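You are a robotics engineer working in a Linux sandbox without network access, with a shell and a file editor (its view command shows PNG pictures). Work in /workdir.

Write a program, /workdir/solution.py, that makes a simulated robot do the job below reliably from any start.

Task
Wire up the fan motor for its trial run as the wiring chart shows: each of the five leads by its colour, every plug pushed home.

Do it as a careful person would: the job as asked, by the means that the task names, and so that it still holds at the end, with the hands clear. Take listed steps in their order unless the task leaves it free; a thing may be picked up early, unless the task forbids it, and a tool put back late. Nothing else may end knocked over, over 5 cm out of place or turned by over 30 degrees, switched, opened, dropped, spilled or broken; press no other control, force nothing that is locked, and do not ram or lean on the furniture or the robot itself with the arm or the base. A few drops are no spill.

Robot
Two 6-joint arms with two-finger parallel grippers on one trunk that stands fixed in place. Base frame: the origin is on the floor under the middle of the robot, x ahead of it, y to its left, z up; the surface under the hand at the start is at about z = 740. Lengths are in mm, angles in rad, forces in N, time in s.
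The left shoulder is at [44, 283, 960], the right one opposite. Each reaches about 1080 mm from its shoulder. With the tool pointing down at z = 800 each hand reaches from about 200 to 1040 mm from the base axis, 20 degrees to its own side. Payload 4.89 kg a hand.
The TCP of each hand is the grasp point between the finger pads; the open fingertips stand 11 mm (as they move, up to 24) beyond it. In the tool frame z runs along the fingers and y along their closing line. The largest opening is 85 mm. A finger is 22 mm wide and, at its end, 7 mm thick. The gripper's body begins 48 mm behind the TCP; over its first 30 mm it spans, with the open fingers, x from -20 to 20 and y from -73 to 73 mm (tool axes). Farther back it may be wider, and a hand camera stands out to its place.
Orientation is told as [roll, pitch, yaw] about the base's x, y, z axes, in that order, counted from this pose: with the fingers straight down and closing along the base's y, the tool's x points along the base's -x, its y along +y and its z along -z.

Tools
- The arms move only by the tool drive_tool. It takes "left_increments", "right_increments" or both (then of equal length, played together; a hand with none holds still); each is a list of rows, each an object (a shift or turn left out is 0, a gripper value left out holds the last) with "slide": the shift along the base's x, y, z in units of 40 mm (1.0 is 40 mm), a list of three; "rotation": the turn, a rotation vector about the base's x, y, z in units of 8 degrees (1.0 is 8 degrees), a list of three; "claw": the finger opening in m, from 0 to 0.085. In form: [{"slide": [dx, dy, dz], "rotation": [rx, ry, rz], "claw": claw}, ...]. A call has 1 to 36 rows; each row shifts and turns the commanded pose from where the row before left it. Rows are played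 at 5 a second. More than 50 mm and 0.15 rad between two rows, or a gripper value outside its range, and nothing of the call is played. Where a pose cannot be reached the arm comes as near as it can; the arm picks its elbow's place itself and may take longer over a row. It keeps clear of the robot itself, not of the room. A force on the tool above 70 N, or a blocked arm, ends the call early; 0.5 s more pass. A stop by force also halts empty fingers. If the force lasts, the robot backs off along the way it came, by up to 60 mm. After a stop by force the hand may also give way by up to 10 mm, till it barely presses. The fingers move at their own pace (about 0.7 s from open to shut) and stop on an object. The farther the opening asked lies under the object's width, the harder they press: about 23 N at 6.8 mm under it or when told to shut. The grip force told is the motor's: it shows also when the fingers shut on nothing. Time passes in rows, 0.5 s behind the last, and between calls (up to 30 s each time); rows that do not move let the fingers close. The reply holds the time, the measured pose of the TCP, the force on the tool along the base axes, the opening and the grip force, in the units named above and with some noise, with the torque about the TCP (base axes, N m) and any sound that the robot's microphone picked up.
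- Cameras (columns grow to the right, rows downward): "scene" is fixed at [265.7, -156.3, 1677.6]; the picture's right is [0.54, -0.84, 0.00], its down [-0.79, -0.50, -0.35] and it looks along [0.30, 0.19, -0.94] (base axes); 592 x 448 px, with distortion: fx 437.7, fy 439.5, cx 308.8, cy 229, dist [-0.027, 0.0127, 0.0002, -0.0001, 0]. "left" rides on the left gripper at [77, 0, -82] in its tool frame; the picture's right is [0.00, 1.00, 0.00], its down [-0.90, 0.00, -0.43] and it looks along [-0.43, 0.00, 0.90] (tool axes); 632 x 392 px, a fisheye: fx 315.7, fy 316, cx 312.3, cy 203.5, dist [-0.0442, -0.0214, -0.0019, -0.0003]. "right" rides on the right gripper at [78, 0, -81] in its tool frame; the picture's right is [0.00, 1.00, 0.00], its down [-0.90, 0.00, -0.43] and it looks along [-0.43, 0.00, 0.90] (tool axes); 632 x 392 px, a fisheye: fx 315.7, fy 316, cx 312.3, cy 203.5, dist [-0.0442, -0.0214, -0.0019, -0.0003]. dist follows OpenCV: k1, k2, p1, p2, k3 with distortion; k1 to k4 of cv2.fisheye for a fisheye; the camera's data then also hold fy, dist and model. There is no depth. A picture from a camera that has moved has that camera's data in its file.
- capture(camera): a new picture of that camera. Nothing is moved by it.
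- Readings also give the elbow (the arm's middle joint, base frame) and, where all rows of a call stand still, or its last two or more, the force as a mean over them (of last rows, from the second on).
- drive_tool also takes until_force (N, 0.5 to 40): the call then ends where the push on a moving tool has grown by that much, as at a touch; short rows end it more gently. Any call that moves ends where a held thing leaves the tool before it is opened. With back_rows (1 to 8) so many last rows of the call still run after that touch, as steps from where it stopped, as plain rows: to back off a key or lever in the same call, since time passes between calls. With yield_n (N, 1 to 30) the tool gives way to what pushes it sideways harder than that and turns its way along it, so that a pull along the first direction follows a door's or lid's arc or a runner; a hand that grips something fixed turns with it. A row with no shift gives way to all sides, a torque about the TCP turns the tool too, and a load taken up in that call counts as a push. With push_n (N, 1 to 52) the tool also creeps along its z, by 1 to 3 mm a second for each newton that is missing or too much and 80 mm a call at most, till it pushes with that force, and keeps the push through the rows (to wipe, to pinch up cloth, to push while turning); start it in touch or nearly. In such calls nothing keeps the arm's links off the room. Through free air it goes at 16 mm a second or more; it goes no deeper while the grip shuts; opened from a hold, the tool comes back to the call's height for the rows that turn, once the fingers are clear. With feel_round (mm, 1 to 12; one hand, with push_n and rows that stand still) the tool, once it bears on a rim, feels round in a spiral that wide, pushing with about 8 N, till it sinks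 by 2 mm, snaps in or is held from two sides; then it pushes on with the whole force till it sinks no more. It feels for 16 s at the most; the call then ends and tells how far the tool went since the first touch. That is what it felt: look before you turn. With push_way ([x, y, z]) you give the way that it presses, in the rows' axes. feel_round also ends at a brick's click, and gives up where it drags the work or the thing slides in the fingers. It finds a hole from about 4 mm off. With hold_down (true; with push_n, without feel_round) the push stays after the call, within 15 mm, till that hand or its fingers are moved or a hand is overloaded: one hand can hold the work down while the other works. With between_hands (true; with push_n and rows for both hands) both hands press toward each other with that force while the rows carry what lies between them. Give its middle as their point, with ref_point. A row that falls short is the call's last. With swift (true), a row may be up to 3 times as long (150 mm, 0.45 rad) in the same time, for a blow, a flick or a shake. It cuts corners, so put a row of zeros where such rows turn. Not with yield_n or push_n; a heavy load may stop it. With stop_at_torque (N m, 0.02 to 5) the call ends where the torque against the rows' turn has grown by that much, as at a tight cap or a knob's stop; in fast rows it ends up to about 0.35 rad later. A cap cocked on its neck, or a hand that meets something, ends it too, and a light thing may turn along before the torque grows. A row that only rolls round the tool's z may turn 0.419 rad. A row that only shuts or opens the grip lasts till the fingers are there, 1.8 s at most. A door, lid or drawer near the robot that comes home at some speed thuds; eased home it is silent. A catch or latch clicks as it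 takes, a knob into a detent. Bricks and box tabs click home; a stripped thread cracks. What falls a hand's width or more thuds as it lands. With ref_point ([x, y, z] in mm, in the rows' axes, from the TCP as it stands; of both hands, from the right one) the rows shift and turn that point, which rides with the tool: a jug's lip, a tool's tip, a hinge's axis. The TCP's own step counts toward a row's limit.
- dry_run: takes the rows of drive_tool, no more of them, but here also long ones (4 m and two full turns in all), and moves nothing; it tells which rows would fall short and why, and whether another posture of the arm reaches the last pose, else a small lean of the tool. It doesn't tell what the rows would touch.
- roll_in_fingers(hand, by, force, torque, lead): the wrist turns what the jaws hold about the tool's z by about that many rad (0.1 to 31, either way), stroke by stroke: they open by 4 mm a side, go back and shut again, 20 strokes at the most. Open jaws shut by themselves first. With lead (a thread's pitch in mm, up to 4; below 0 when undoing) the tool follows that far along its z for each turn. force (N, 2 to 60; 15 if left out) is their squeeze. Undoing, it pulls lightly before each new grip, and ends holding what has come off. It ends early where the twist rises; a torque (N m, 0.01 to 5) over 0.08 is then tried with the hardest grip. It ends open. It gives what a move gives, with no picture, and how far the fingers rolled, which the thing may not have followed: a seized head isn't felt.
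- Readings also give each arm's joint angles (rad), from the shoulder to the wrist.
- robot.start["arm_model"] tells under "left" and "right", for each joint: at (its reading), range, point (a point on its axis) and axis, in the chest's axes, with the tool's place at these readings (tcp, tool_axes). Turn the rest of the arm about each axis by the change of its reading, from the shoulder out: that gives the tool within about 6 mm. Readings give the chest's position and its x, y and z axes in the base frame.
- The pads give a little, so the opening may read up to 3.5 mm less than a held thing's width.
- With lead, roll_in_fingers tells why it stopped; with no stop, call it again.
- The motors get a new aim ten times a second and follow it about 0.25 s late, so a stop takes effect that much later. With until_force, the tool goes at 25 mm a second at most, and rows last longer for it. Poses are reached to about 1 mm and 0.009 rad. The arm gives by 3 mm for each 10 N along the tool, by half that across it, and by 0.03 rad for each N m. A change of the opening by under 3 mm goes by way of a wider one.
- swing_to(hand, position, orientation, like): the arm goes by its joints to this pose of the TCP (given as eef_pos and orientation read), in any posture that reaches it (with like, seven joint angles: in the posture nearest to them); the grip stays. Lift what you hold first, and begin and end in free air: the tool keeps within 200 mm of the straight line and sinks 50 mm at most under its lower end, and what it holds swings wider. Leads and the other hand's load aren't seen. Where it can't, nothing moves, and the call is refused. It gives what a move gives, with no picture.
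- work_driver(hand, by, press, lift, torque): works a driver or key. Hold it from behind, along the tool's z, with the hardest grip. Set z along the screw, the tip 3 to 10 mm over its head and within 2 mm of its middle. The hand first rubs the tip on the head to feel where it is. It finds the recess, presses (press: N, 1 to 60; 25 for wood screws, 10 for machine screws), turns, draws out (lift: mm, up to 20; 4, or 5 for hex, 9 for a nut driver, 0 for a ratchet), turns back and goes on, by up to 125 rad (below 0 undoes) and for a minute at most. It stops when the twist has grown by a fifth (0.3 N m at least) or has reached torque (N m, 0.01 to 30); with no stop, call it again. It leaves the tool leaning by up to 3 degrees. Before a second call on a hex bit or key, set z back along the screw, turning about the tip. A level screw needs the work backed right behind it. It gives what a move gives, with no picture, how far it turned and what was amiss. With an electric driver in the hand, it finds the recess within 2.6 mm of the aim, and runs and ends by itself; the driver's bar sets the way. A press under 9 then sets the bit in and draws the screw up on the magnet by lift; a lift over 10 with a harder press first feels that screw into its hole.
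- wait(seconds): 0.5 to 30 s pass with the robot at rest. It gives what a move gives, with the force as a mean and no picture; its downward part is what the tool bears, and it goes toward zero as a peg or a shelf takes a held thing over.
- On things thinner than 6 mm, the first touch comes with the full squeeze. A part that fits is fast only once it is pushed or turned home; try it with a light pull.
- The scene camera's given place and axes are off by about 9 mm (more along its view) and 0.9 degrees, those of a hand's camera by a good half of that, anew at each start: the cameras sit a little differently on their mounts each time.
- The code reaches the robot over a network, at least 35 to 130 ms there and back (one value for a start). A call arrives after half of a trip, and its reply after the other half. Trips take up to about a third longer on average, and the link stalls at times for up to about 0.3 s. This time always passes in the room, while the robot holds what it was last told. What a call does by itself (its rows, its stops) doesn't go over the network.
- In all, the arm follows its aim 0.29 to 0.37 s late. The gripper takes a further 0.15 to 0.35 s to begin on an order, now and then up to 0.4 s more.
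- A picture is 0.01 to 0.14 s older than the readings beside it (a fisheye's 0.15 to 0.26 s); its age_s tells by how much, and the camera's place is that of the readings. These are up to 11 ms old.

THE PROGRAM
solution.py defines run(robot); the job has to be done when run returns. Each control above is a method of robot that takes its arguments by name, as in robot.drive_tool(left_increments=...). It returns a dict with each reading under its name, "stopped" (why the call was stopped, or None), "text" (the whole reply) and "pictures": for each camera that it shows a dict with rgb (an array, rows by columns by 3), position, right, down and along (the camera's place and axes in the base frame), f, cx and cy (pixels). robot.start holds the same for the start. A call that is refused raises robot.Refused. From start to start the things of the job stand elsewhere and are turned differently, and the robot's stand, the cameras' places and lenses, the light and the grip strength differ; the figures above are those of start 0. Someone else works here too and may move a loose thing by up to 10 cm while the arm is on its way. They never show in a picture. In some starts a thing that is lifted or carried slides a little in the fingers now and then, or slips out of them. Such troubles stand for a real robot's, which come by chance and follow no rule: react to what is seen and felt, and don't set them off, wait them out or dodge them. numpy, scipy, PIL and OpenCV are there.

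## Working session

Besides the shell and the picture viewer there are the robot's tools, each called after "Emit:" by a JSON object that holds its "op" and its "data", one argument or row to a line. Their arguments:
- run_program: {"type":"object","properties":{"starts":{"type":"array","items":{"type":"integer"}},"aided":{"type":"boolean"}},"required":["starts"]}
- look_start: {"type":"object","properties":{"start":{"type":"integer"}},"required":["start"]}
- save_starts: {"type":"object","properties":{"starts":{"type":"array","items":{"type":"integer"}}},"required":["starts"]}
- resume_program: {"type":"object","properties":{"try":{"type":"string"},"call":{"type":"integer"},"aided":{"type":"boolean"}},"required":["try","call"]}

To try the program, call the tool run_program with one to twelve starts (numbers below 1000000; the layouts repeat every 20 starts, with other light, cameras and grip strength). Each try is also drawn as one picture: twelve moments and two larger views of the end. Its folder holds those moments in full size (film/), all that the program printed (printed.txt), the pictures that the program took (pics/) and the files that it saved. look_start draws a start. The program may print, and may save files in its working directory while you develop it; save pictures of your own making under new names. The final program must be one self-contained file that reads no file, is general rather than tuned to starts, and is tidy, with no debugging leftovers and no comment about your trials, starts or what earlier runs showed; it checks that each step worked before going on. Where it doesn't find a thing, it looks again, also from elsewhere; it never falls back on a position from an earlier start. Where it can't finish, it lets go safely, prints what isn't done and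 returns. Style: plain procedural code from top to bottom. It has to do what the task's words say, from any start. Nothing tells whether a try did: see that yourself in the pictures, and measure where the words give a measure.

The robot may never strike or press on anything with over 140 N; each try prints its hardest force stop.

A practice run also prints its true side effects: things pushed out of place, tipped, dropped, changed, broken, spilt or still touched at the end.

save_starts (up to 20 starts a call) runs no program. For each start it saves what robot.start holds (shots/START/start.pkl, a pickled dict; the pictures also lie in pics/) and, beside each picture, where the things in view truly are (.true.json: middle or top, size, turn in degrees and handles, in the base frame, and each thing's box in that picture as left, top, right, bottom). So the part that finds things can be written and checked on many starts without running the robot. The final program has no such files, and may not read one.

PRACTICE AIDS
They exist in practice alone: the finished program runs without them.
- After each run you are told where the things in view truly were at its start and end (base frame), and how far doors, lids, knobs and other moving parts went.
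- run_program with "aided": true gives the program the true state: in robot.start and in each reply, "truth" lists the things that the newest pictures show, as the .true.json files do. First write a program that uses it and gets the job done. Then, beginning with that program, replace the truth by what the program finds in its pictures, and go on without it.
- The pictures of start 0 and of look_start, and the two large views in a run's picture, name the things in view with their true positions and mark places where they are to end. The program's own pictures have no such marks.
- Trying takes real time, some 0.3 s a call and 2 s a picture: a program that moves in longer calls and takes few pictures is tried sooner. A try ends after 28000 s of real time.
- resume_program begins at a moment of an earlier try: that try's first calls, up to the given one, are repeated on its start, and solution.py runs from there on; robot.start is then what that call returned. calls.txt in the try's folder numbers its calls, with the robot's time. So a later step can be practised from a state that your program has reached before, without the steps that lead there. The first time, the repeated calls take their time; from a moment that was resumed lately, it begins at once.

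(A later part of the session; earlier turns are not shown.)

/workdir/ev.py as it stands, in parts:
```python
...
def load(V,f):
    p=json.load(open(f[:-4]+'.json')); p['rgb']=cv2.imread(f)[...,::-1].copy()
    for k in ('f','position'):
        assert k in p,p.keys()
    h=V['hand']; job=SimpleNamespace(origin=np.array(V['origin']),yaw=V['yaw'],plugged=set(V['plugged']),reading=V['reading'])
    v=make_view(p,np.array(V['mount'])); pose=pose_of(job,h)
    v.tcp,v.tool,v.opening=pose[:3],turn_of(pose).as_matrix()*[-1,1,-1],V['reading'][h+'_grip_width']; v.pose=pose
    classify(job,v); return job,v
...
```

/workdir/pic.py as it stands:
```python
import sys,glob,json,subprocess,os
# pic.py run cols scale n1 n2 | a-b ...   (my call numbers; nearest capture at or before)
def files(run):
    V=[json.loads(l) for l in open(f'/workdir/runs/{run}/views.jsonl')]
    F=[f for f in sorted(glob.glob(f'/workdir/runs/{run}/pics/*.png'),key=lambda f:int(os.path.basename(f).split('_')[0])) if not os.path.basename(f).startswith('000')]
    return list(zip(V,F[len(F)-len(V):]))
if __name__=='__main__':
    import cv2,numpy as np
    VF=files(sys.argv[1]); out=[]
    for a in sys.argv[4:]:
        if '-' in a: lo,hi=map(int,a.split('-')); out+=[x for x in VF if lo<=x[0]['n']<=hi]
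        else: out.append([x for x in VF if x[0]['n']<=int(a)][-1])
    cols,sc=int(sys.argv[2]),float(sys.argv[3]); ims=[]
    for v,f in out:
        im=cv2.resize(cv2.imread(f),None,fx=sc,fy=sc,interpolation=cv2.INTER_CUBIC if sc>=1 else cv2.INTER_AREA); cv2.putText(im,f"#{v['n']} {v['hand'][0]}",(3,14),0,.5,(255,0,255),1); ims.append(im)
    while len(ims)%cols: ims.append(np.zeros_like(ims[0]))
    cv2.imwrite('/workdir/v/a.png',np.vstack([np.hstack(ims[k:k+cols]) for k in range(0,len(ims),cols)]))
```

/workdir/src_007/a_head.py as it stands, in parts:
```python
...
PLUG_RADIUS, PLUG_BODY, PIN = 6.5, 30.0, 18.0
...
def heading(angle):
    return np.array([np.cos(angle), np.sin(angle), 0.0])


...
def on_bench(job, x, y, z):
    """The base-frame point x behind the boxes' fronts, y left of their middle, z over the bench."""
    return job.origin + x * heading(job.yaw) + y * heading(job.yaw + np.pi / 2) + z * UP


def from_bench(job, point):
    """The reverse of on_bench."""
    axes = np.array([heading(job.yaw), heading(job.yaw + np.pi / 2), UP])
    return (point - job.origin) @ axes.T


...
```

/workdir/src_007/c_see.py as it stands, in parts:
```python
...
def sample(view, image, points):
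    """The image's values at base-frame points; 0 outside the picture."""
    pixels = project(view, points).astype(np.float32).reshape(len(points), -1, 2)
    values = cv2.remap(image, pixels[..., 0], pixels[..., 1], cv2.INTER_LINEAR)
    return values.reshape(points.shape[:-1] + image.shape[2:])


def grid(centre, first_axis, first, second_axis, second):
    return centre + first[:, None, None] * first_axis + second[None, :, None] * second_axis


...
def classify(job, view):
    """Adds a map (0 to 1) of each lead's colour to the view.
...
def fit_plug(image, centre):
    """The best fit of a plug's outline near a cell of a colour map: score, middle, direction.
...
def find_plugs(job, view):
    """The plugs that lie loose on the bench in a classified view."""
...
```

```bash
cd /workdir; for r in runs/009_*; do echo $r $(grep -c "> take" $r/log.txt) takes; grep -h "MISHAP" $r/log.txt | sed 's/^ *//' ; done; cat held.py; cat ins.py
```

```text
runs/009_start10 12 takes
runs/009_start11 12 takes
runs/009_start12 11 takes
runs/009_start13 12 takes
runs/009_start15 23 takes
!! MISHAP the blue plug did not find capacitor A #103
!! MISHAP the blue plug did not find motor RUN #166
!! MISHAP the red plug did not find regulator IN #345
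!! MISHAP the red plug did not find supply LIVE #378
!! MISHAP the left hand did not get to its place #399
!! MISHAP the left hand did not get to its place #423
!! MISHAP the red plug has shifted in the fingers #474
!! MISHAP the red plug did not find supply LIVE #505
!! MISHAP the red plug did not find supply LIVE #541
!! MISHAP the red plug is not fast in supply LIVE #606
!! MISHAP the red plug did not find supply LIVE #640
!! MISHAP the red plug did not find supply LIVE #673
runs/009_start16 15 takes
!! MISHAP the blue plug did not find capacitor A #79
!! MISHAP the black plug is not fast in supply NEUT #235
!! MISHAP the red plug did not find supply LIVE #375
runs/009_start17 16 takes
!! MISHAP the red plug did not find regulator IN #149
!! MISHAP the red plug has shifted in the fingers #205
!! MISHAP the red plug does not go home in supply LIVE #282
!! MISHAP the blue plug has shifted in the fingers #361
!! MISHAP the blue plug is not where it was #413
!! MISHAP the red plug does not go home in supply LIVE #554
!! MISHAP the red plug does not go home in supply LIVE #597
!! MISHAP the red plug does not go home in supply LIVE #670
runs/009_start18 14 takes
!! MISHAP the blue plug did not find motor RUN #127
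!! MISHAP the red plug did not find supply LIVE #335
runs/009_start6 16 takes
!! MISHAP the white plug did not find capacitor B #157
!! MISHAP the black plug did not find supply NEUT #252
!! MISHAP the red plug did not find regulator IN #346
!! MISHAP the red plug has shifted in the fingers #399
!! MISHAP the red plug does not go home in supply LIVE #463
!! MISHAP the red plug does not go home in supply LIVE #556
!! MISHAP the red plug does not go home in supply LIVE #631
!! MISHAP the red plug does not go home in supply LIVE #677
runs/009_start7 14 takes
!! MISHAP the white plug was not gripped cleanly #322
!! MISHAP the right hand did not get to its place #335
runs/009_start8 12 takes
runs/009_start9 13 takes
!! MISHAP the black plug did not find supply NEUT #215
import sys,re,cv2,numpy as np
from pic import files
def helds(run):
    L=open(f'/workdir/runs/{run}/log.txt').read().split('\n'); out=[]
    for i,l in enumerate(L):
        if 'T held' in l:
            n=[int(m) for m in re.findall(r'#(\d+)',' '.join(L[max(0,i-4):i]))][-1]
            out.append((n,l.strip()))
    VF=files(run); res=[]
    for n,l in out:
        v,f=[x for x in VF if x[0]['n']>n][0]; res.append((v,f,l))
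    return res
if __name__=='__main__':
    ims=[]
    for run in sys.argv[1:]:
        for v,f,l in helds(run):
            im=cv2.imread(f)[170:350,272:352]; im=cv2.resize(im,None,fx=2.2,fy=2.2,interpolation=cv2.INTER_CUBIC)
            cv2.putText(im,f"{v['n']} {l.split()[-1]}",(3,14),0,.5,(255,0,255),2); ims.append(im)
    cols=10
    while len(ims)%cols: ims.append(np.zeros_like(ims[0]))
    cv2.imwrite('/workdir/v/a.png',np.vstack([np.hstack(ims[k:k+cols]) for k in range(0,len(ims),cols)]))
import sys,re,json,numpy as np
# per insertion: true tip error against the hole, grip height, outcome
for run in sys.argv[1:]:
    L=open(f'runs/{run}/log.txt').read().split('\n')
    o=np.array([float(x) for x in re.search(r'origin \[([^\]]*)\]',L[-2])[1].split()]); true=np.array([720+50*round((o[0]-720)/50),6+50*round((o[1]-6)/50),740])
    print('==',run,'origin err',(o-true).round(1)); out=[]
    Y=264.0 - np.cumsum([0, 52, 72, 52, 72, 52, 52, 52, 72, 52])
    P=lambda l:np.array([float(x) for x in re.search(r'p=\[([^\]]*)\]',l)[1].split()])
    for i,l in enumerate(L):
        if '> hang_and' in l or '> swing' in l: k=l.split()[1][0].upper(); gz=P(L[i-1])[2] if 'p=' in L[i-1] else 0
        if '> insert' in l: s=int(l.split()[2])
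        if 'T held' in l:
            d=np.array([float(x) for x in re.search(r'\[([^\]]*)\]',l)[1].split()]); yaw,tilt=map(float,l.split()[-2:])
            nx=[x for x in L[i:i+4] if "force': 13" in x]
            if not nx: continue
            p=P(nx[0])+o-true; a=np.radians(tilt-90)
            out.append(f"{k}{s} g{gz:.1f} dz{d[2]:.1f} t{tilt:.0f} e({p[1]+d[1]-Y[s]:+.1f},{p[2]+d[2]+29*np.sin(a)-42:+.1f}){' BLOCK' if 'stopped' in nx[0] else ''}")
    for j in range(0,len(out),4): print('  '+' | '.join(out[j:j+4]))
```

```bash
cd /workdir && python3 held.py 009_start15 009_start16 && python3 ins.py 009_start15 009_start16 009_start6 009_start17
```

```text
== 009_start15 origin err [-0.6  0.1 -0.6]
  H8 g24.9 dz-16.1 t96 e(+0.2,+3.6) BLOCK | H8 g25.0 dz-17.5 t90 e(+0.2,+0.1) | S6 g26.0 dz-18.5 t89 e(-0.1,-0.5) BLOCK | S6 g25.2 dz-18.0 t91 e(+1.1,+0.2)
  H9 g25.6 dz-16.8 t93 e(+0.7,+1.4) | S7 g25.0 dz-16.7 t96 e(+0.0,+1.0) | H3 g24.9 dz-17.9 t90 e(-0.1,-0.3) | S5 g25.4 dz-17.5 t91 e(+0.7,+0.2)
  H0 g25.6 dz-17.9 t87 e(+0.0,-1.2) BLOCK | H2 g25.0 dz-16.6 t96 e(+0.9,+3.0) BLOCK | H0 g24.9 dz-17.9 t91 e(+0.8,-0.5) | S2 g24.9 dz-14.0 t101 e(-0.5,+9.2) BLOCK
  S2 g24.9 dz-14.2 t101 e(+0.5,+8.4) BLOCK | H0 g59.0 dz-16.5 t89 e(+0.4,+0.1) | S2 g24.8 dz-14.8 t99 e(-0.4,+7.3) BLOCK | S2 g24.9 dz-14.1 t100 e(-0.2,+9.4) BLOCK
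  S2 g25.3 dz-14.7 t101 e(+0.2,+9.1) BLOCK | H4 g24.9 dz-17.8 t90 e(+1.1,+0.1) | S1 g25.0 dz-17.3 t87 e(+0.5,+0.1)
== 009_start16 origin err [ 0.4 -0.6 -0.3]
  H8 g25.5 dz-17.0 t93 e(-1.0,+3.0) BLOCK | H8 g24.7 dz-17.6 t90 e(-0.1,+0.0) | S6 g25.5 dz-18.7 t87 e(+0.3,-0.9) | H9 g24.8 dz-17.8 t90 e(+0.3,-0.4)
  S7 g26.3 dz-19.6 t90 e(+0.1,-0.3) | H3 g24.7 dz-16.3 t96 e(+0.2,+0.6) | H3 g25.5 dz-18.0 t90 e(+0.0,-0.1) | S5 g25.6 dz-18.7 t89 e(-0.3,-0.0)
  H0 g25.9 dz-19.2 t92 e(+0.2,+0.0) | S2 g25.1 dz-16.3 t95 e(-1.1,+3.5) BLOCK | S2 g26.9 dz-20.2 t92 e(-0.1,+0.4) | H1 g24.7 dz-17.2 t88 e(+0.2,-0.1)
  S4 g25.2 dz-18.4 t92 e(-0.3,-0.2)
== 009_start6 origin err [ 0.2  0.7 -0.8]
  H8 g25.1 dz-16.6 t96 e(+0.5,+2.3) | S6 g25.1 dz-17.4 t89 e(+0.0,-0.0) | H9 g25.2 dz-16.7 t94 e(+0.1,+3.3) BLOCK | H9 g25.4 dz-17.0 t92 e(+0.7,+0.7)
  S7 g25.1 dz-17.9 t90 e(+0.6,-0.5) | H3 g25.2 dz-16.5 t95 e(+0.0,+3.3) BLOCK | H3 g24.9 dz-17.8 t90 e(+0.3,+0.0) | S5 g24.9 dz-17.4 t88 e(+0.0,-0.4)
  H0 g25.1 dz-16.6 t82 e(+0.6,-1.1) BLOCK | H0 g25.5 dz-18.4 t90 e(-0.1,-0.4) | S2 g25.0 dz-17.3 t90 e(+0.5,+0.5) | H1 g26.0 dz-17.7 t89 e(+0.1,-0.4)
  S4 g25.0 dz-17.6 t90 e(+0.4,+0.5)
== 009_start17 origin err [0.4 0.5 0. ]
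  H3 g25.6 dz-19.6 t90 e(+0.0,-0.4) | S5 g25.4 dz-19.1 t90 e(+0.4,-0.5) | H0 g25.7 dz-18.5 t95 e(+0.5,+3.5) BLOCK | H0 g26.0 dz-18.0 t89 e(-0.1,-0.0)
  S2 g25.3 dz-18.4 t91 e(+0.2,+0.5) | H1 g24.5 dz-16.9 t92 e(+0.1,+0.5) | S4 g25.9 dz-19.0 t90 e(+0.6,+0.3) | H8 g25.2 dz-18.5 t91 e(-0.1,-0.2)
  S6 g25.2 dz-18.0 t90 e(-0.2,+0.0) | H9 g25.1 dz-17.8 t89 e(+0.3,-0.2) | S7 g24.3 dz-17.3 t90 e(+0.6,+0.6)
```

View /workdir/v/a.png

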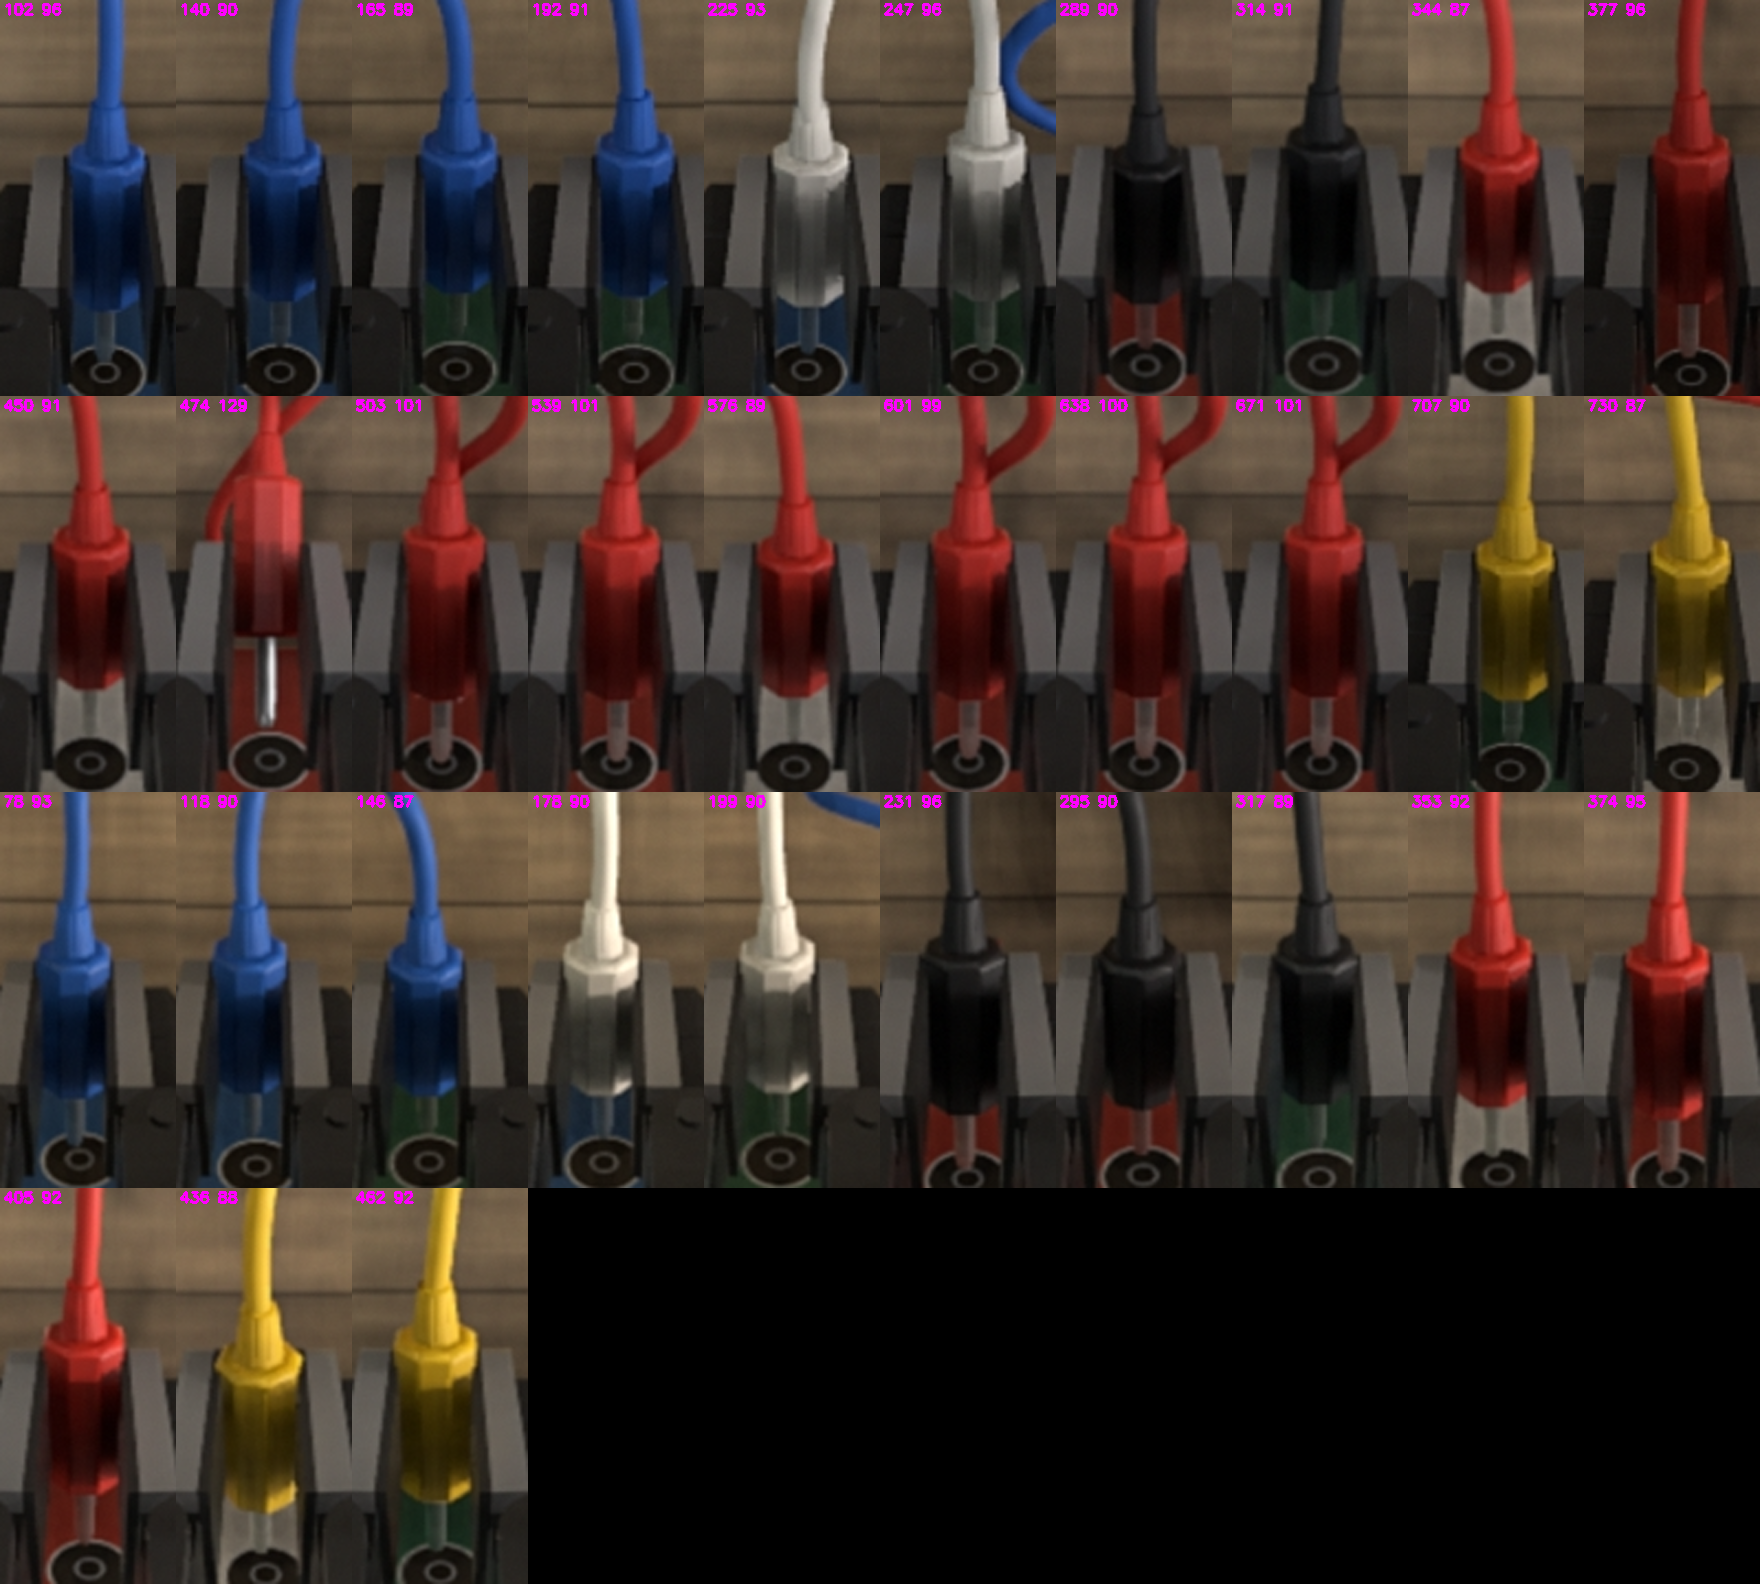

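```bash
cd /workdir && cat t8.py && cat > t9.py <<'E'
import pickle,numpy as np
from scipy import ndimage
D=pickle.load(open('v/sh.pkl','rb'))
along=np.arange(-26.0,22,0.25)
def old(p):
    width=p.sum(1)*.25
    step=np.r_[-np.ones(20),0,np.ones(20)]/20
    rise=ndimage.correlate1d(np.clip(width,5.5,12.0),step,mode='nearest'); e=rise.argmax()
    return along[e] if rise[e]>2.5 and 20<e<len(along)-20 else None
def sym(p,lo=5.5,hi=11.,n=20,th=2.0):
    width=np.minimum(p,p[:,::-1]).sum(1)*.25
    step=np.r_[-np.ones(n),0,np.ones(n)]/n
    rise=ndimage.correlate1d(np.clip(width,lo,hi),step,mode='nearest'); e=rise.argmax()
    return along[e] if rise[e]>th and 20<e<len(along)-20 else None
def half(p,lo=5.5,hi=11.,n=20,th=2.0):
    width=np.minimum(p[:,:44].sum(1),p[:,45:].sum(1))*.5
    step=np.r_[-np.ones(n),0,np.ones(n)]/n
    rise=ndimage.correlate1d(np.clip(width,lo,hi),step,mode='nearest'); e=rise.argmax()
    return along[e] if rise[e]>th and 20<e<len(along)-20 else None
def rep(name,f,**k):
    for chk in (0,1):
        S=[d for d in D if bool(d[2])==bool(chk) and (chk or abs(d[5]-90)<13)]
        r=[f(d[6],**k) for d in S]; e=np.array([x-d[4] for x,d in zip(r,S) if x is not None])
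        ok=e[abs(e)<2.5]
        print(name,k,'check' if chk else 'held',len(S),'none',sum(x is None for x in r),'bad',(abs(e)>=2.5).sum(),'mean %.2f sd %.2f'%(ok.mean(),ok.std()),np.sort(e[abs(e)>=2.0]).round(1))
if __name__=='__main__':
    rep('old',old); rep('sym',sym); rep('half',half); rep('sym',sym,lo=6.5); rep('half',half,lo=6.5)
E
python3 t9.py
```

```text
exec(open('ev.py').read().split("if __name__")[0])
import pickle,os
from multiprocessing import Pool
COL={s:c for c in WIRING for s in WIRING[c]}
def one(run):
    out=[]
    for V,f in files(run):
        h=V['hand']; p=np.array(V['reading'][h+'_eef_pos'])-V['origin']; s=int(np.abs(SOCKET_Y-p[1]).argmin())
        chk=abs(p[2]-125)<4 and abs(p[0]+20)<4 and abs(SOCKET_Y[s]-p[1])<5; inh=abs(p[2]-61)<4 and abs(p[0]+45)<2 and V['reading'][h+'_grip_width']<15
        if not(chk or inh): continue
        job,view=load(V,f)[:2]
        if not hasattr(view,'colours'): classify(job,view)
        T=[t for t in V['truth'] if t['name']==COL[s]+' plug' and abs(t['centre'][1]-V['origin'][1]-SOCKET_Y[s])<8 and t['centre'][2]>765]
        if not T: continue
        exp=on_bench(job,-30,SOCKET_Y[s],42) if chk else view.tcp-13*heading(job.yaw)-(p[2]-42)*UP
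        pts=grid(exp-5.2*UP,heading(job.yaw),np.arange(-26.0,22,.25),heading(job.yaw+np.pi/2),np.arange(-11.0,11.1,.25))
        out.append((run,V['n'],chk,COL[s],T[0]['centre'][0]-19-exp[0],T[0]['tilt'],sample(view,view.colours[COL[s]],pts)))
    return out
with Pool(8) as P: R=sum(P.map(one,[os.path.basename(d) for d in sorted(glob.glob('runs/00[79]_*'))]),[])
pickle.dump(R,open('v/sh.pkl','wb')); print(len(R))
old {} held 198 none 0 bad 11 mean 0.75 sd 0.76 [-6.9 -6.1  2.   2.   2.   2.1  2.1  2.1  2.1  2.2  2.2  2.2  2.3  2.3
  2.4  2.5  2.5  2.5  2.6  2.6  2.6  2.7  2.7  2.7  2.7  2.8]
old {} check 447 none 4 bad 20 mean -0.02 sd 0.61 [-7.8 -7.8 -7.8 -7.3 -7.3 -7.3 -7.3 -7.3 -7.1 -7.1 -7.1 -6.8 -4.4 -4.4
 -4.4 -4.4 -4.2 -4.2 -3.9 -3.7  2.1  2.1]
sym {} held 198 none 0 bad 19 mean 0.86 sd 0.80 [2.  2.  2.1 2.1 2.1 2.1 2.1 2.1 2.2 2.2 2.2 2.3 2.4 2.4 2.4 2.4 2.4 2.4
 2.4 2.5 2.5 2.6 2.7 2.7 2.7 2.7 2.8 2.8 2.8 2.9 3.  3.  3.  3.  3.1 3.1
 3.3 3.4 3.5]
sym {} check 447 none 0 bad 3 mean -0.13 sd 0.66 [-2.3 -2.1 -2.1  2.1  2.4  3.1 13.1 13.3]
half {} held 198 none 0 bad 23 mean 0.90 sd 0.80 [-6.1  2.   2.1  2.1  2.1  2.2  2.2  2.2  2.2  2.2  2.3  2.3  2.3  2.3
  2.4  2.4  2.4  2.4  2.4  2.4  2.5  2.5  2.5  2.5  2.6  2.7  2.7  2.7
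  2.8  2.8  2.8  2.9  2.9  3.   3.1  3.1  3.1  3.2  3.2  3.3  3.3  3.4
  3.7  4.2]
half {} check 447 none 0 bad 4 mean -0.03 sd 0.61 [ 2.1  2.4  3.1 13.1 13.1 13.1]
sym {'lo': 6.5} held 198 none 1 bad 30 mean 0.93 sd 0.78 [2.  2.1 2.1 2.1 2.1 2.2 2.2 2.2 2.3 2.3 2.3 2.3 2.3 2.3 2.4 2.4 2.4 2.5
 2.5 2.5 2.5 2.5 2.5 2.6 2.6 2.6 2.7 2.7 2.7 2.7 2.7 2.7 2.9 2.9 2.9 2.9
 3.  3.  3.1 3.1 3.1 3.2 3.3 3.5 3.5 3.6 3.7 3.7 3.8 4.2]
sym {'lo': 6.5} check 447 none 0 bad 6 mean 0.04 sd 0.65 [ 2.   2.1  2.1  2.4  3.1 11.8 13.1 13.2 13.3 13.3]
half {'lo': 6.5} held 198 none 1 bad 37 mean 0.95 sd 0.75 [2.  2.1 2.1 2.1 2.2 2.2 2.2 2.3 2.3 2.3 2.3 2.4 2.4 2.4 2.4 2.5 2.5 2.5
 2.5 2.5 2.6 2.6 2.6 2.6 2.6 2.6 2.7 2.7 2.7 2.7 2.8 2.8 2.9 2.9 2.9 2.9
 2.9 2.9 3.  3.  3.1 3.2 3.2 3.2 3.2 3.3 3.3 3.5 3.5 3.6 3.6 3.7 3.7 4.1
 4.2]
half {'lo': 6.5} check 447 none 0 bad 8 mean 0.14 sd 0.63 [ 2.3  2.4  2.6  3.1 11.8 11.8 13.1 13.1 13.2 13.3]
```

```bash
cd /workdir && cat > t10.py <<'E'
from t9 import *
import cv2
def symd(p,lo=5.5,hi=12.,n=20,th=2.2,d=9):
    width=np.minimum(p,ndimage.maximum_filter1d(p[:,::-1],d,axis=1)).sum(1)*.25
    step=np.r_[-np.ones(n),0,np.ones(n)]/n
    rise=ndimage.correlate1d(np.clip(width,lo,hi),step,mode='nearest'); e=rise.argmax()
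    return along[e] if rise[e]>th and 20<e<len(along)-20 else None
for d in (5,9,13): rep('symd',symd,d=d)
rep('symd',symd,d=9,lo=4.5,hi=11.5); rep('sym',sym,lo=4.5)
ims=[]
for d in D:
    r=symd(d[6])
    if r is None or abs(r-d[4])>2.7:
        print(d[:4],round(d[4],1),d[5],r); im=cv2.cvtColor((d[6]*255).astype(np.uint8),cv2.COLOR_GRAY2BGR); im[int((d[4]+26)*4)%192]=(0,255,0)
        if r is not None: im[int((r+26)*4)]=(0,0,255)
        ims.append(im)
cv2.imwrite('v/a.png',np.hstack(ims))
E
python3 t10.py | cut -c1-200
```

```text
symd {'d': 5} held 198 none 0 bad 21 mean 0.90 sd 0.77 [2.  2.1 2.1 2.1 2.1 2.1 2.2 2.2 2.2 2.2 2.2 2.3 2.3 2.3 2.3 2.4 2.4 2.4
 2.4 2.4 2.5 2.5 2.5 2.6 2.7 2.7 2.7 2.7 2.7 2.8 2.8 2.8 2.8 2.8 2.9 3.
 3.1 3.1 3.2 3.3 3.4 3.5]
symd {'d': 5} check 447 none 0 bad 2 mean 0.01 sd 0.63 [-2.3  2.4  3.1 13.3]
symd {'d': 9} held 198 none 0 bad 17 mean 0.86 sd 0.78 [-6.6  2.   2.   2.1  2.1  2.1  2.1  2.1  2.2  2.2  2.2  2.2  2.2  2.3
  2.3  2.3  2.3  2.4  2.4  2.4  2.4  2.5  2.5  2.6  2.6  2.6  2.6  2.6
  2.7  2.7  2.7  2.7  2.7  2.8  3.   3.1  3.2  3.4]
symd {'d': 9} check 447 none 0 bad 5 mean -0.04 sd 0.63 [-3.8 -3.6 -3.3 -2.6 -2.3 -2.1 -2.1 -2.1  2.8]
symd {'d': 13} held 198 none 0 bad 14 mean 0.84 sd 0.79 [-7.4 -6.4  2.   2.   2.   2.1  2.1  2.1  2.1  2.2  2.2  2.2  2.2  2.3
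  2.3  2.3  2.3  2.4  2.4  2.4  2.5  2.5  2.5  2.6  2.6  2.6  2.6  2.6
  2.7  2.7  2.7  2.7  3.1  3.4]
symd {'d': 13} check 447 none 0 bad 13 mean -0.03 sd 0.58 [-4.3 -4.1 -4.1 -3.8 -3.8 -3.6 -3.6 -3.6 -3.3 -3.3 -3.3 -2.8  2.6]
symd {'d': 9, 'lo': 4.5, 'hi': 11.5} held 198 none 0 bad 11 mean 0.81 sd 0.82 [-7.9 -7.1  2.   2.   2.   2.1  2.1  2.1  2.2  2.2  2.2  2.2  2.2  2.2
  2.3  2.3  2.3  2.3  2.3  2.4  2.4  2.5  2.5  2.5  2.5  2.6  2.7  2.7
  2.7  2.7  2.8  3.1  3.4]
symd {'d': 9, 'lo': 4.5, 'hi': 11.5} check 447 none 0 bad 13 mean -0.13 sd 0.58 [-4.6 -4.3 -4.3 -4.1 -4.1 -3.8 -3.8 -3.8 -3.3 -3.1 -3.1 -2.6  2.8]
sym {'lo': 4.5} held 198 none 0 bad 16 mean 0.82 sd 0.80 [2.  2.  2.  2.1 2.1 2.2 2.2 2.2 2.3 2.4 2.4 2.4 2.4 2.4 2.4 2.4 2.5 2.5
 2.5 2.6 2.6 2.7 2.7 2.7 2.7 2.8 2.8 3.  3.  3.  3.1 3.1 3.4 3.5]
sym {'lo': 4.5} check 447 none 0 bad 5 mean -0.14 sd 0.64 [-3.8 -3.8 -3.6  2.1  2.1  3.1 13.3]
('007_start0', 288, np.False_, 'black') -0.2 111 -3.0
('007_start4', 294, np.False_, 'red') -1.1 117 -5.0
('009_start10', 213, np.False_, 'black') -1.2 90 1.5
('009_start15', 474, np.False_, 'red') -4.3 129 -10.5
('009_start17', 104, np.True_, 'black') -0.3 90 2.5
('009_start17', 184, np.False_, 'red') -1.7 89 1.25
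('009_start17', 205, np.False_, 'red') 0.4 90 -6.25
('009_start17', 361, np.False_, 'blue') 1.0 128 -3.75
('009_start6', 251, np.False_, 'black') -1.7 95 1.5
('009_start6', 345, np.False_, 'red') -1.3 82 1.75
('009_start6', 648, np.True_, 'red') -0.2 91 -4.0
('009_start6', 659, np.True_, 'red') -0.2 91 -3.5
('009_start6', 668, np.True_, 'red') -0.2 91 -3.75
('009_start7', 100, np.False_, 'black') -0.7 90 2.0
('009_start9', 154, np.False_, 'white') -0.3 90 2.5
('009_start9', 179, np.False_, 'white') -1.4 91 2.0
```

View /workdir/v/a.png

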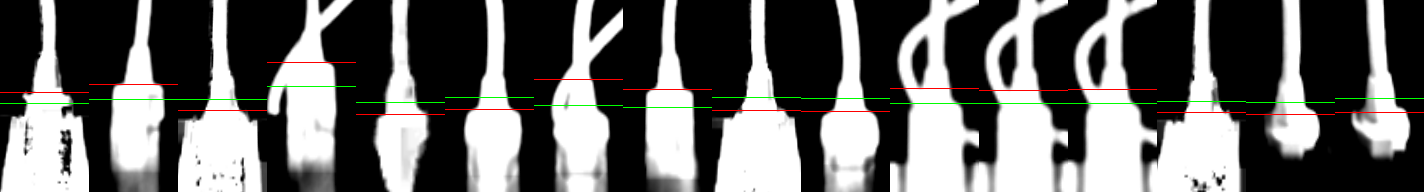

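```bash
cd /workdir && ./lg 009_start7 312 345 190; echo; ./lg 009_start17 402 420 190
```

```text
> wire white #313 t=540.0
 > look_down right -300.00 -245.00 290 #313 t=540.0
 . #314 r11 p=[-243.3 -243.1 192.1] yaw=0.00 F=[-0.2, 0.3, -0.7] w=85.2 
 = find_plugs [<white [-301.4 -242.8] 87d s0.98 r30/30> <white [-407.5 -482.4] -154d s0.80 r11/30>]
 = choose_plug <white [-301.4 -242.8] 87d s0.98 r30/30>
 > take right <white [-301.4 -242.8] 87d s0.98 r30/30> 1.52 #316 t=544.8
 . #317 r12 p=[-297.4 -232.7 115.6] yaw=1.52 F=[-1.1, 0.2, 0.6] w=24.7 
 = find_plugs [<white [-301.3 -241.9] 87d s0.97 r30/30>]
 . #320 r10 p=[-301.8 -244.4 41.4] yaw=1.52 F=[0.4, -0.5, -0.5] w=24.7 {'until_force': 10} 
 . #321 r6 p=[-301.2 -243.5 26.2] yaw=1.52 F=[-0.1, 0.3, 0.5] w=24.7 {'until_force': 7} 
 . #322 r3 p=[-301.2 -243.5 26.2] yaw=1.52 F=[-1.0, -0.3, -0.1] w=14.3 
 !! MISHAP the white plug was not gripped cleanly #322
> let_go #322 t=557.5
 . #323 r3 p=[-301.2 -243.5 26.2] yaw=1.52 F=[-0.3, 0.7, 0.0] w=24.5 
 . #324 r6 p=[-302.4 -244.2 115.6] yaw=1.52 F=[-0.3, -0.3, 0.1] w=24.5 
= choose_step [white False]
> wire white #324 t=561.2
 > look_down right -300.00 -245.00 290 #324 t=561.2
 . #325 r12 p=[-239. -244.2 193.3] yaw=0.00 F=[-0.1, -0.8, 0.8] w=85.3 
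 = find_plugs [<white [-301.9 -243. ] 87d s0.98 r30/30> <white [-411. -485.] -152d s0.88 r30/30>]
 = choose_plug <white [-411. -485.] -152d s0.88 r30/30>
 > take right <white [-411. -485.] -152d s0.88 r30/30> -2.64 #327 t=565.4
 . #328 r20 p=[-420.8 -488.9 113.9] yaw=-2.65 F=[-0.1, 0.0, 0.2] w=23.6 
 = find_plugs [<white [-414.8 -489.1] -147d s0.98 r30/30>]
 . #331 r9 p=[-412.5 -490. 75.6] yaw=-2.57 F=[0.3, -0.3, -0.4] w=23.6 {'until_force': 10} 
 . #332 r5 p=[-412.4 -490. 75.7] yaw=-2.57 F=[-0.2, 0.5, 0.4] w=23.6 {'until_force': 10} 
 . #333 r5 p=[-412.4 -490. 75.7] yaw=-2.57 F=[-0.3, -0.5, 0.1] w=23.6 {'until_force': 10} 
 . #334 r5 p=[-412.4 -490. 75.7] yaw=-2.57 F=[0.5, -0.1, -0.5] w=23.6 {'until_force': 10} 
 . #335 r5 p=[-412.4 -490. 75.7] yaw=-2.57 F=[0.2, 0.1, -0.9] w=23.6 {'until_force': 10} 
 !! MISHAP the right hand did not get to its place #335
> let_go #335 t=578.2
 . #336 r3 p=[-412.4 -490. 75.7] yaw=-2.57 F=[-0.4, -0.1, 0.3] w=23.6 
 . #337 r3 p=[-413.1 -488.1 115.1] yaw=-2.57 F=[0.6, 0.2, -0.5] w=23.6 
= choose_step [white False]
> wire white #337 t=580.8
 > look_down right -300.00 -245.00 290 #337 t=580.8
 . #338 r20 p=[-241.6 -246.4 195.2] yaw=0.01 F=[-0.2, -0.1, -0.1] w=85.0 
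 = find_plugs [<white [-302. -242.8] 87d s0.98 r30/30> <white [-414.2 -488. ] -148d s0.88 r30/30>]
 > look_down right -290 -160 350 #340 t=586.5
 . #341 r4 p=[-229.8 -160.3 253.2] yaw=0.00 F=[-0.7, -0.2, 0.6] w=85.0 
 = find_plugs [<white [-301.9 -243.2] 87d s0.94 r30/30> <white [-342.6 -457.3] -176d s0.58 r30/30>]
 = choose_plug <white [-302. -242.8] 87d s0.98 r30/30>
 > take right <white [-302. -242.8] 87d s0.98 r30/30> 1.52 #343 t=589.6
 . #344 r12 p=[-301.7 -231.7 113. ] yaw=1.52 F=[0.3, 0.3, -0.7] w=23.7 
 = find_plugs [<white [-301.7 -242.2] 87d s0.98 r30/30>]

 . #402 r2 p=[ -17. -212.3 60.1] yaw=-0.00 F=[-22.6, -2.9, 3.2] w=12.9 
 . #403 r3 p=[ -17.4 -212.3 59.7] yaw=-0.00 F=[-1.2, -0.1, -0.7] w=12.9 
 . #404 r3 p=[ -17.5 -212.4 60.6] yaw=-0.00 F=[1.2, -0.3, -0.1] w=23.5 
 > check_plug right blue 8 #404 t=716.3
 . #405 r4 p=[ -19.2 -211.8 125.3] yaw=0.01 F=[-0.8, 0.3, -0.3] w=23.5 
 = find_shoulder 0.00
 > look_down right -345.28 -99.65 290 #407 t=718.9
 . #408 r8 p=[-287.3 -100. 193. ] yaw=0.00 F=[-1.0, 1.0, -0.6] w=85.1 
 = find_plugs [<blue [-338.3 -99.3] 159d s0.99 r30/30> <white [-300.5 -243.5] 90d s0.97 r30/30>]
 = choose_plug <blue [-338.3 -99.3] 159d s0.99 r30/30>
 > take right <blue [-338.3 -99.3] 159d s0.99 r30/30> 2.77 #410 t=722.4
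 . #411 r21 p=[-347.2 -95.6 116. ] yaw=2.76 F=[-0.9, 0.6, 0.7] w=23.5 
 = find_plugs [<white [-300.7 -244.8] 90d s0.97 r30/30>]
 !! MISHAP the blue plug is not where it was #413
> let_go #413 t=729.0
 . #414 r3 p=[-347.1 -95.6 116. ] yaw=2.76 F=[0.1, 1.0, -0.2] w=23.5 
 . #415 r2 p=[-347.1 -95.6 116. ] yaw=2.76 F=[-0.1, -0.2, -0.4] w=23.5 
> scan #415 t=732.0
 > look_down right -125 -140 345 #415 t=732.0
 . #416 r21 p=[ -65. -139.7 247.3] yaw=0.01 F=[-0.8, 0.2, -0.3] w=85.4 
 = find_plugs []
 > look_down right -125 125 345 #418 t=737.9
 . #419 r7 p=[-65.9 125.6 249.9] yaw=0.00 F=[0.0, 0.0, 0.5] w=85.4 
 = find_plugs []
= choose_step [blue False]
```

```bash
cd /workdir && python3 - <<'E'
import json
V=[json.loads(l) for l in open('runs/009_start17/views.jsonl')]
for v in V:
    if 405<v['n']<430:
        print(v['n'],[(t['name'],t['centre'],t['yaw']) for t in v['truth'] if t['name'].startswith('blue plug')])
E
./lg 009_start17 420 432 150; python3 pic.py 009_start17 2 1.0 410 413; ./lg 009_start7 345 350 150; grep -h -B1 -E "> (hang_and|swing)" runs/00[79]_*/log.txt | grep -o "w=[0-9.]*" | sort | uniq -c
```

```text
407 [('blue plug', [427.0, -142.0, 747.0], 69.0), ('blue plug', [759.0, -256.0, 782.0], -90.0)]
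410 [('blue plug', [427.0, -142.0, 747.0], 69.0), ('blue plug', [759.0, -256.0, 782.0], -90.0)]
413 [('blue plug', [427.0, -142.0, 747.0], 69.0), ('blue plug', [759.0, -256.0, 782.0], -90.0)]
418 [('blue plug', [427.0, -142.0, 747.0], 69.0), ('blue plug', [759.0, -256.0, 782.0], -90.0)]
421 [('blue plug', [427.0, -142.0, 747.0], 69.0), ('blue plug', [759.0, -256.0, 782.0], -90.0)]
424 [('blue plug', [427.0, -142.0, 747.0], 69.0), ('blue plug', [759.0, -256.0, 782.0], -90.0)]
427 [('blue plug', [427.0, -142.0, 747.0], 69.0), ('blue plug', [759.0, -256.0, 782.0], -90.0)]
> wire blue #421 t=742.0
 > look_down right -345.28 -99.65 290 #421 t=742.0
 . #422 r9 p=[-285.9 -99.6 193.8] yaw=0.00 F=[0.7, 0.3, -0.1] w=85.4 
 = find_plugs [<blue [-338.4 -99.4] 159d s0.99 r30/30> <white [-300.3 -243.9] 90d s0.97 r30/30>]
 > look_down right -290 -160 350 #424 t=746.5
 . #425 r4 p=[-231.2 -159.2 253.2] yaw=0.00 F=[-0.8, 0.0, -1.7] w=85.4 
 = find_plugs [<white [-300.3 -243.5] 89d s0.96 r30/30>]
 = choose_plug <blue [-338.4 -99.4] 159d s0.99 r30/30>
 > take right <blue [-338.4 -99.4] 159d s0.99 r30/30> 2.77 #427 t=749.8
 . #428 r21 p=[-348.6 -95.4 114.6] yaw=2.77 F=[0.4, -0.1, -0.3] w=24.0 
 = find_plugs [<blue [-339.6 -99.2] 160d s0.99 r30/30> <white [-300.9 -245. ] 90d s0.97 r30/30>]
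 . #431 r10 p=[-337.2 -100.1 42.6] yaw=2.79 F=[0.4, 1.2, -0.3] w=24.0 {'until_force': 10} 
 . #432 r6 p=[-337.9 -99.2 25.3] yaw=2.79 F=[-0.3, 1.3, 0.1] w=24.0 {'until_force': 7} 
 . #347 r10 p=[-300.7 -243.9 44. ] yaw=1.52 F=[-0.7, 0.8, 0.1] w=23.7 {'until_force': 10} 
 . #348 r2 p=[-302.4 -243.8 42.9] yaw=1.52 F=[0.0, 0.0, -0.6] w=23.7 {'until_force': 10} 
 . #349 r6 p=[-302.3 -245.3 26. ] yaw=1.52 F=[-0.8, 0.0, -0.4] w=23.7 {'until_force': 7} 
 . #350 r3 p=[-302.3 -245.3 26. ] yaw=1.53 F=[0.1, 0.2, 0.4] w=14.1 
 > hang_and_lay [-415 -124.00] [-62 -264.00] 0.00 #350 t=603.4
    128 w=
      3 w=0.02
      4 w=0.04
      1 w=0.05
      1 w=0.06
      1 w=0.07
      2 w=0.10
      2 w=0.11
      2 w=0.12
      2 w=0.13
      1 w=0.15
      2 w=0.17
      1 w=0.18
      1 w=0.21
      1 w=0.24
      3 w=0.28
      1 w=0.29
      4 w=0.35
      3 w=0.38
      1 w=0.39
      1 w=0.40
      2 w=0.41
      1 w=0.44
      1 w=0.48
      1 w=0.49
      1 w=0.50
      1 w=0.52
      1 w=0.53
      2 w=0.56
      1 w=0.61
      1 w=0.63
      1 w=0.65
      1 w=0.72
      1 w=0.73
      2 w=0.74
      2 w=0.76
      1 w=0.81
      1 w=0.85
      1 w=0.90
      1 w=0.98
      1 w=1.40
      1 w=1.44
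      1 w=1.46
      1 w=1.53
      1 w=1.57
      1 w=1.65
      4 w=12.4
      3 w=12.5
     17 w=12.6
     37 w=12.7
     44 w=12.8
     48 w=12.9
     20 w=13.0
     12 w=13.1
      9 w=13.2
      4 w=13.3
      8 w=13.4
      2 w=13.5
      2 w=13.6
      3 w=13.7
      3 w=13.9
      8 w=14.0
      9 w=14.1
      4 w=14.2
      1 w=2.04
      1 w=2.29
      1 w=2.36
      1 w=2.42
      3 w=2.47
      2 w=2.48
      3 w=2.49
      2 w=2.50
      2 w=2.51
      2 w=2.53
      1 w=2.54
      1 w=2.55
      2 w=2.67
      1 w=2.79
      1 w=2.82
      1 w=2.85
      4 w=2.86
      4 w=2.88
      1 w=2.89
      2 w=2.90
      2 w=2.91
      1 w=2.92
      1 w=2.93
      1 w=3.00
      1 w=3.07
      1 w=3.08
```

View /workdir/v/a.png

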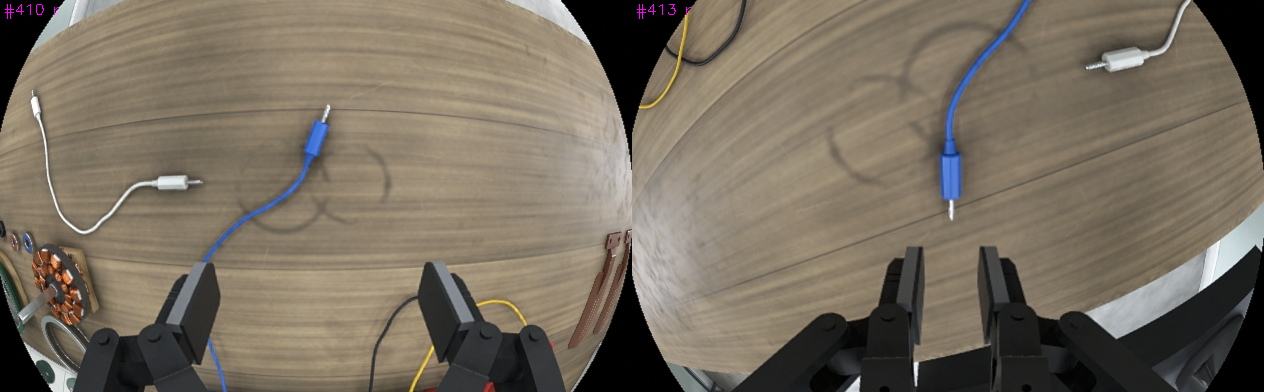

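```bash
cd /workdir && cat ev.py | head -40; cat > t11.py <<'E'
exec(open('ev.py').read().split("if __name__")[0])
for V,f in files('009_start17'):
    if V['n'] not in (413,427): continue
    job,view=load(V,f)[:2]
    if not hasattr(view,'colours'): classify(job,view)
    ahead, left = heading(job.yaw), heading(job.yaw + np.pi / 2)
    half = 0.85 * (view.place[2] - job.origin[2])
    corner = from_bench(job, view.place)[:2] - half
    span = np.arange(2 * half)
    points = grid(on_bench(job, *corner, PLUG_RADIUS), ahead, span, left, span)
    usable = sample(view, view.free, points) > 0.99
    inner = ndimage.distance_transform_edt(usable) > 20
    image = sample(view, view.colours['blue'], points) * usable
    image = cv2.morphologyEx(image, cv2.MORPH_CLOSE, np.ones((5, 5)))
    disc = cv2.getStructuringElement(cv2.MORPH_ELLIPSE, (13, 13)).astype(np.float32)
    thick = cv2.GaussianBlur(cv2.filter2D(image, -1, disc / disc.sum()), (0, 0), 2)
    peaks = (thick == ndimage.maximum_filter(thick, 17)) & (thick > 0.55) & inner
    print(V['n'],thick.max(),np.argwhere(peaks)+corner,[fit_plug(image,complex(*c)) for c in np.argwhere(peaks)], corner)
    print([(p.colour,from_bench(job,p.place),p.score) for p in find_plugs(job,view)])
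E
python3 t11.py
```

```text
import sys,json,glob,time
exec(''.join(open(f).read() for f in sorted(glob.glob('/workdir/src/*.py'))))
from pic import files
np.set_printoptions(precision=1,suppress=True,linewidth=200)
PAL={'red':(255,0,0),'yellow':(255,255,0),'blue':(0,90,255),'white':(255,255,255),'black':(0,255,0)}
def paint(v):
    o=np.zeros(v.free.shape+(3,),np.float32)
    for c,m in v.colours.items(): o+=m[...,None]*PAL[c]
    return np.clip(o*(0.4+0.6*v.free[...,None]),0,255).astype(np.uint8)
def load(V,f):
    p=json.load(open(f[:-4]+'.json')); p['rgb']=cv2.imread(f)[...,::-1].copy()
    for k in ('f','position'):
        assert k in p,p.keys()
    h=V['hand']; job=SimpleNamespace(origin=np.array(V['origin']),yaw=V['yaw'],plugged=set(V['plugged']),reading=V['reading'])
    v=make_view(p,np.array(V['mount'])); pose=pose_of(job,h)
    v.tcp,v.tool,v.opening=pose[:3],turn_of(pose).as_matrix()*[-1,1,-1],V['reading'][h+'_grip_width']; v.pose=pose
    classify(job,v); return job,v
def get(run,n): return load(*[x for x in files(run) if x[0]['n']<=n][-1])
def show(items,cols=2):
    ims=[]
    for run,n in items:
        job,v=get(run,n); ims.append(np.hstack([v.picture['rgb'],paint(v)]))
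        print(run,n,[(p.colour,from_bench(job,p.place).round()[:2].tolist(),round(float(p.score),2),p.room) for p in find_plugs(job,v)] if 0 else '')
    cv2.imwrite('/workdir/v/a.png',cv2.resize(np.vstack(ims)[...,::-1],None,fx=1.3,fy=1.3,interpolation=cv2.INTER_NEAREST))
def evaluate(runs):
    S=[];F=[];M=[]
    for run in runs:
        for V,f in files(run):
            if not V['truth'] or V['n']<14: continue
            o=V['reading'][V['hand']+'_orientation']; z=V['reading'][V['hand']+'_eef_pos'][2]-V['origin'][2]
            if not(abs(o[1]-.2)<.03 or (abs(z-115)<3 and abs(o[1])<.03 and abs(o[0])<.03)): continue
            job,v=load(V,f); P=find_plugs(job,v); used=set()
            for t in V['truth']:
                if 'plug' not in t['name'] or t['centre'][2]>756: continue
                a=np.radians(t['yaw']+90); c=np.array(t['centre'])+[0,0,.5]-4*heading(a); col=t['name'].split()[0]
                m=[k for k,p in enumerate(P) if p.colour==col and np.linalg.norm(p.place-c)<8]
                vis=all(sample(v,v.free,(c+27*heading(s))[None])[0]>.99 for s in np.arange(6)) and np.abs(c-v.place)[:2].max()<0.85*(v.place[2]-740)-25
                if m:
                    p=P[m[0]]; used|=set(m); e=p.place-c
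                    S.append((list(WIRING).index(col),p.score,e@heading(a),e@heading(a+np.pi/2),np.degrees(wrap(p.yaw-a)),min(p.room),z<120))
413 0.9326353 [[-338.7  -99.7]] [(np.float32(0.99285394), np.complex128(103.16666666666667+197.3j), np.float64(2.773126599123976))] [-442.7 -296.7]
[('white', array([-300.7, -244.8,    6.5]), np.float32(0.9667052))]
427 0.92310715 [[-344.   -97.3]] [(np.float32(0.97729903), np.complex128(256.3+363.0333333333333j), np.float64(2.78645993245731))] [-595.  -462.3]
[('white', array([-300.3, -243.5,    6.5]), np.float32(0.9632086))]
```

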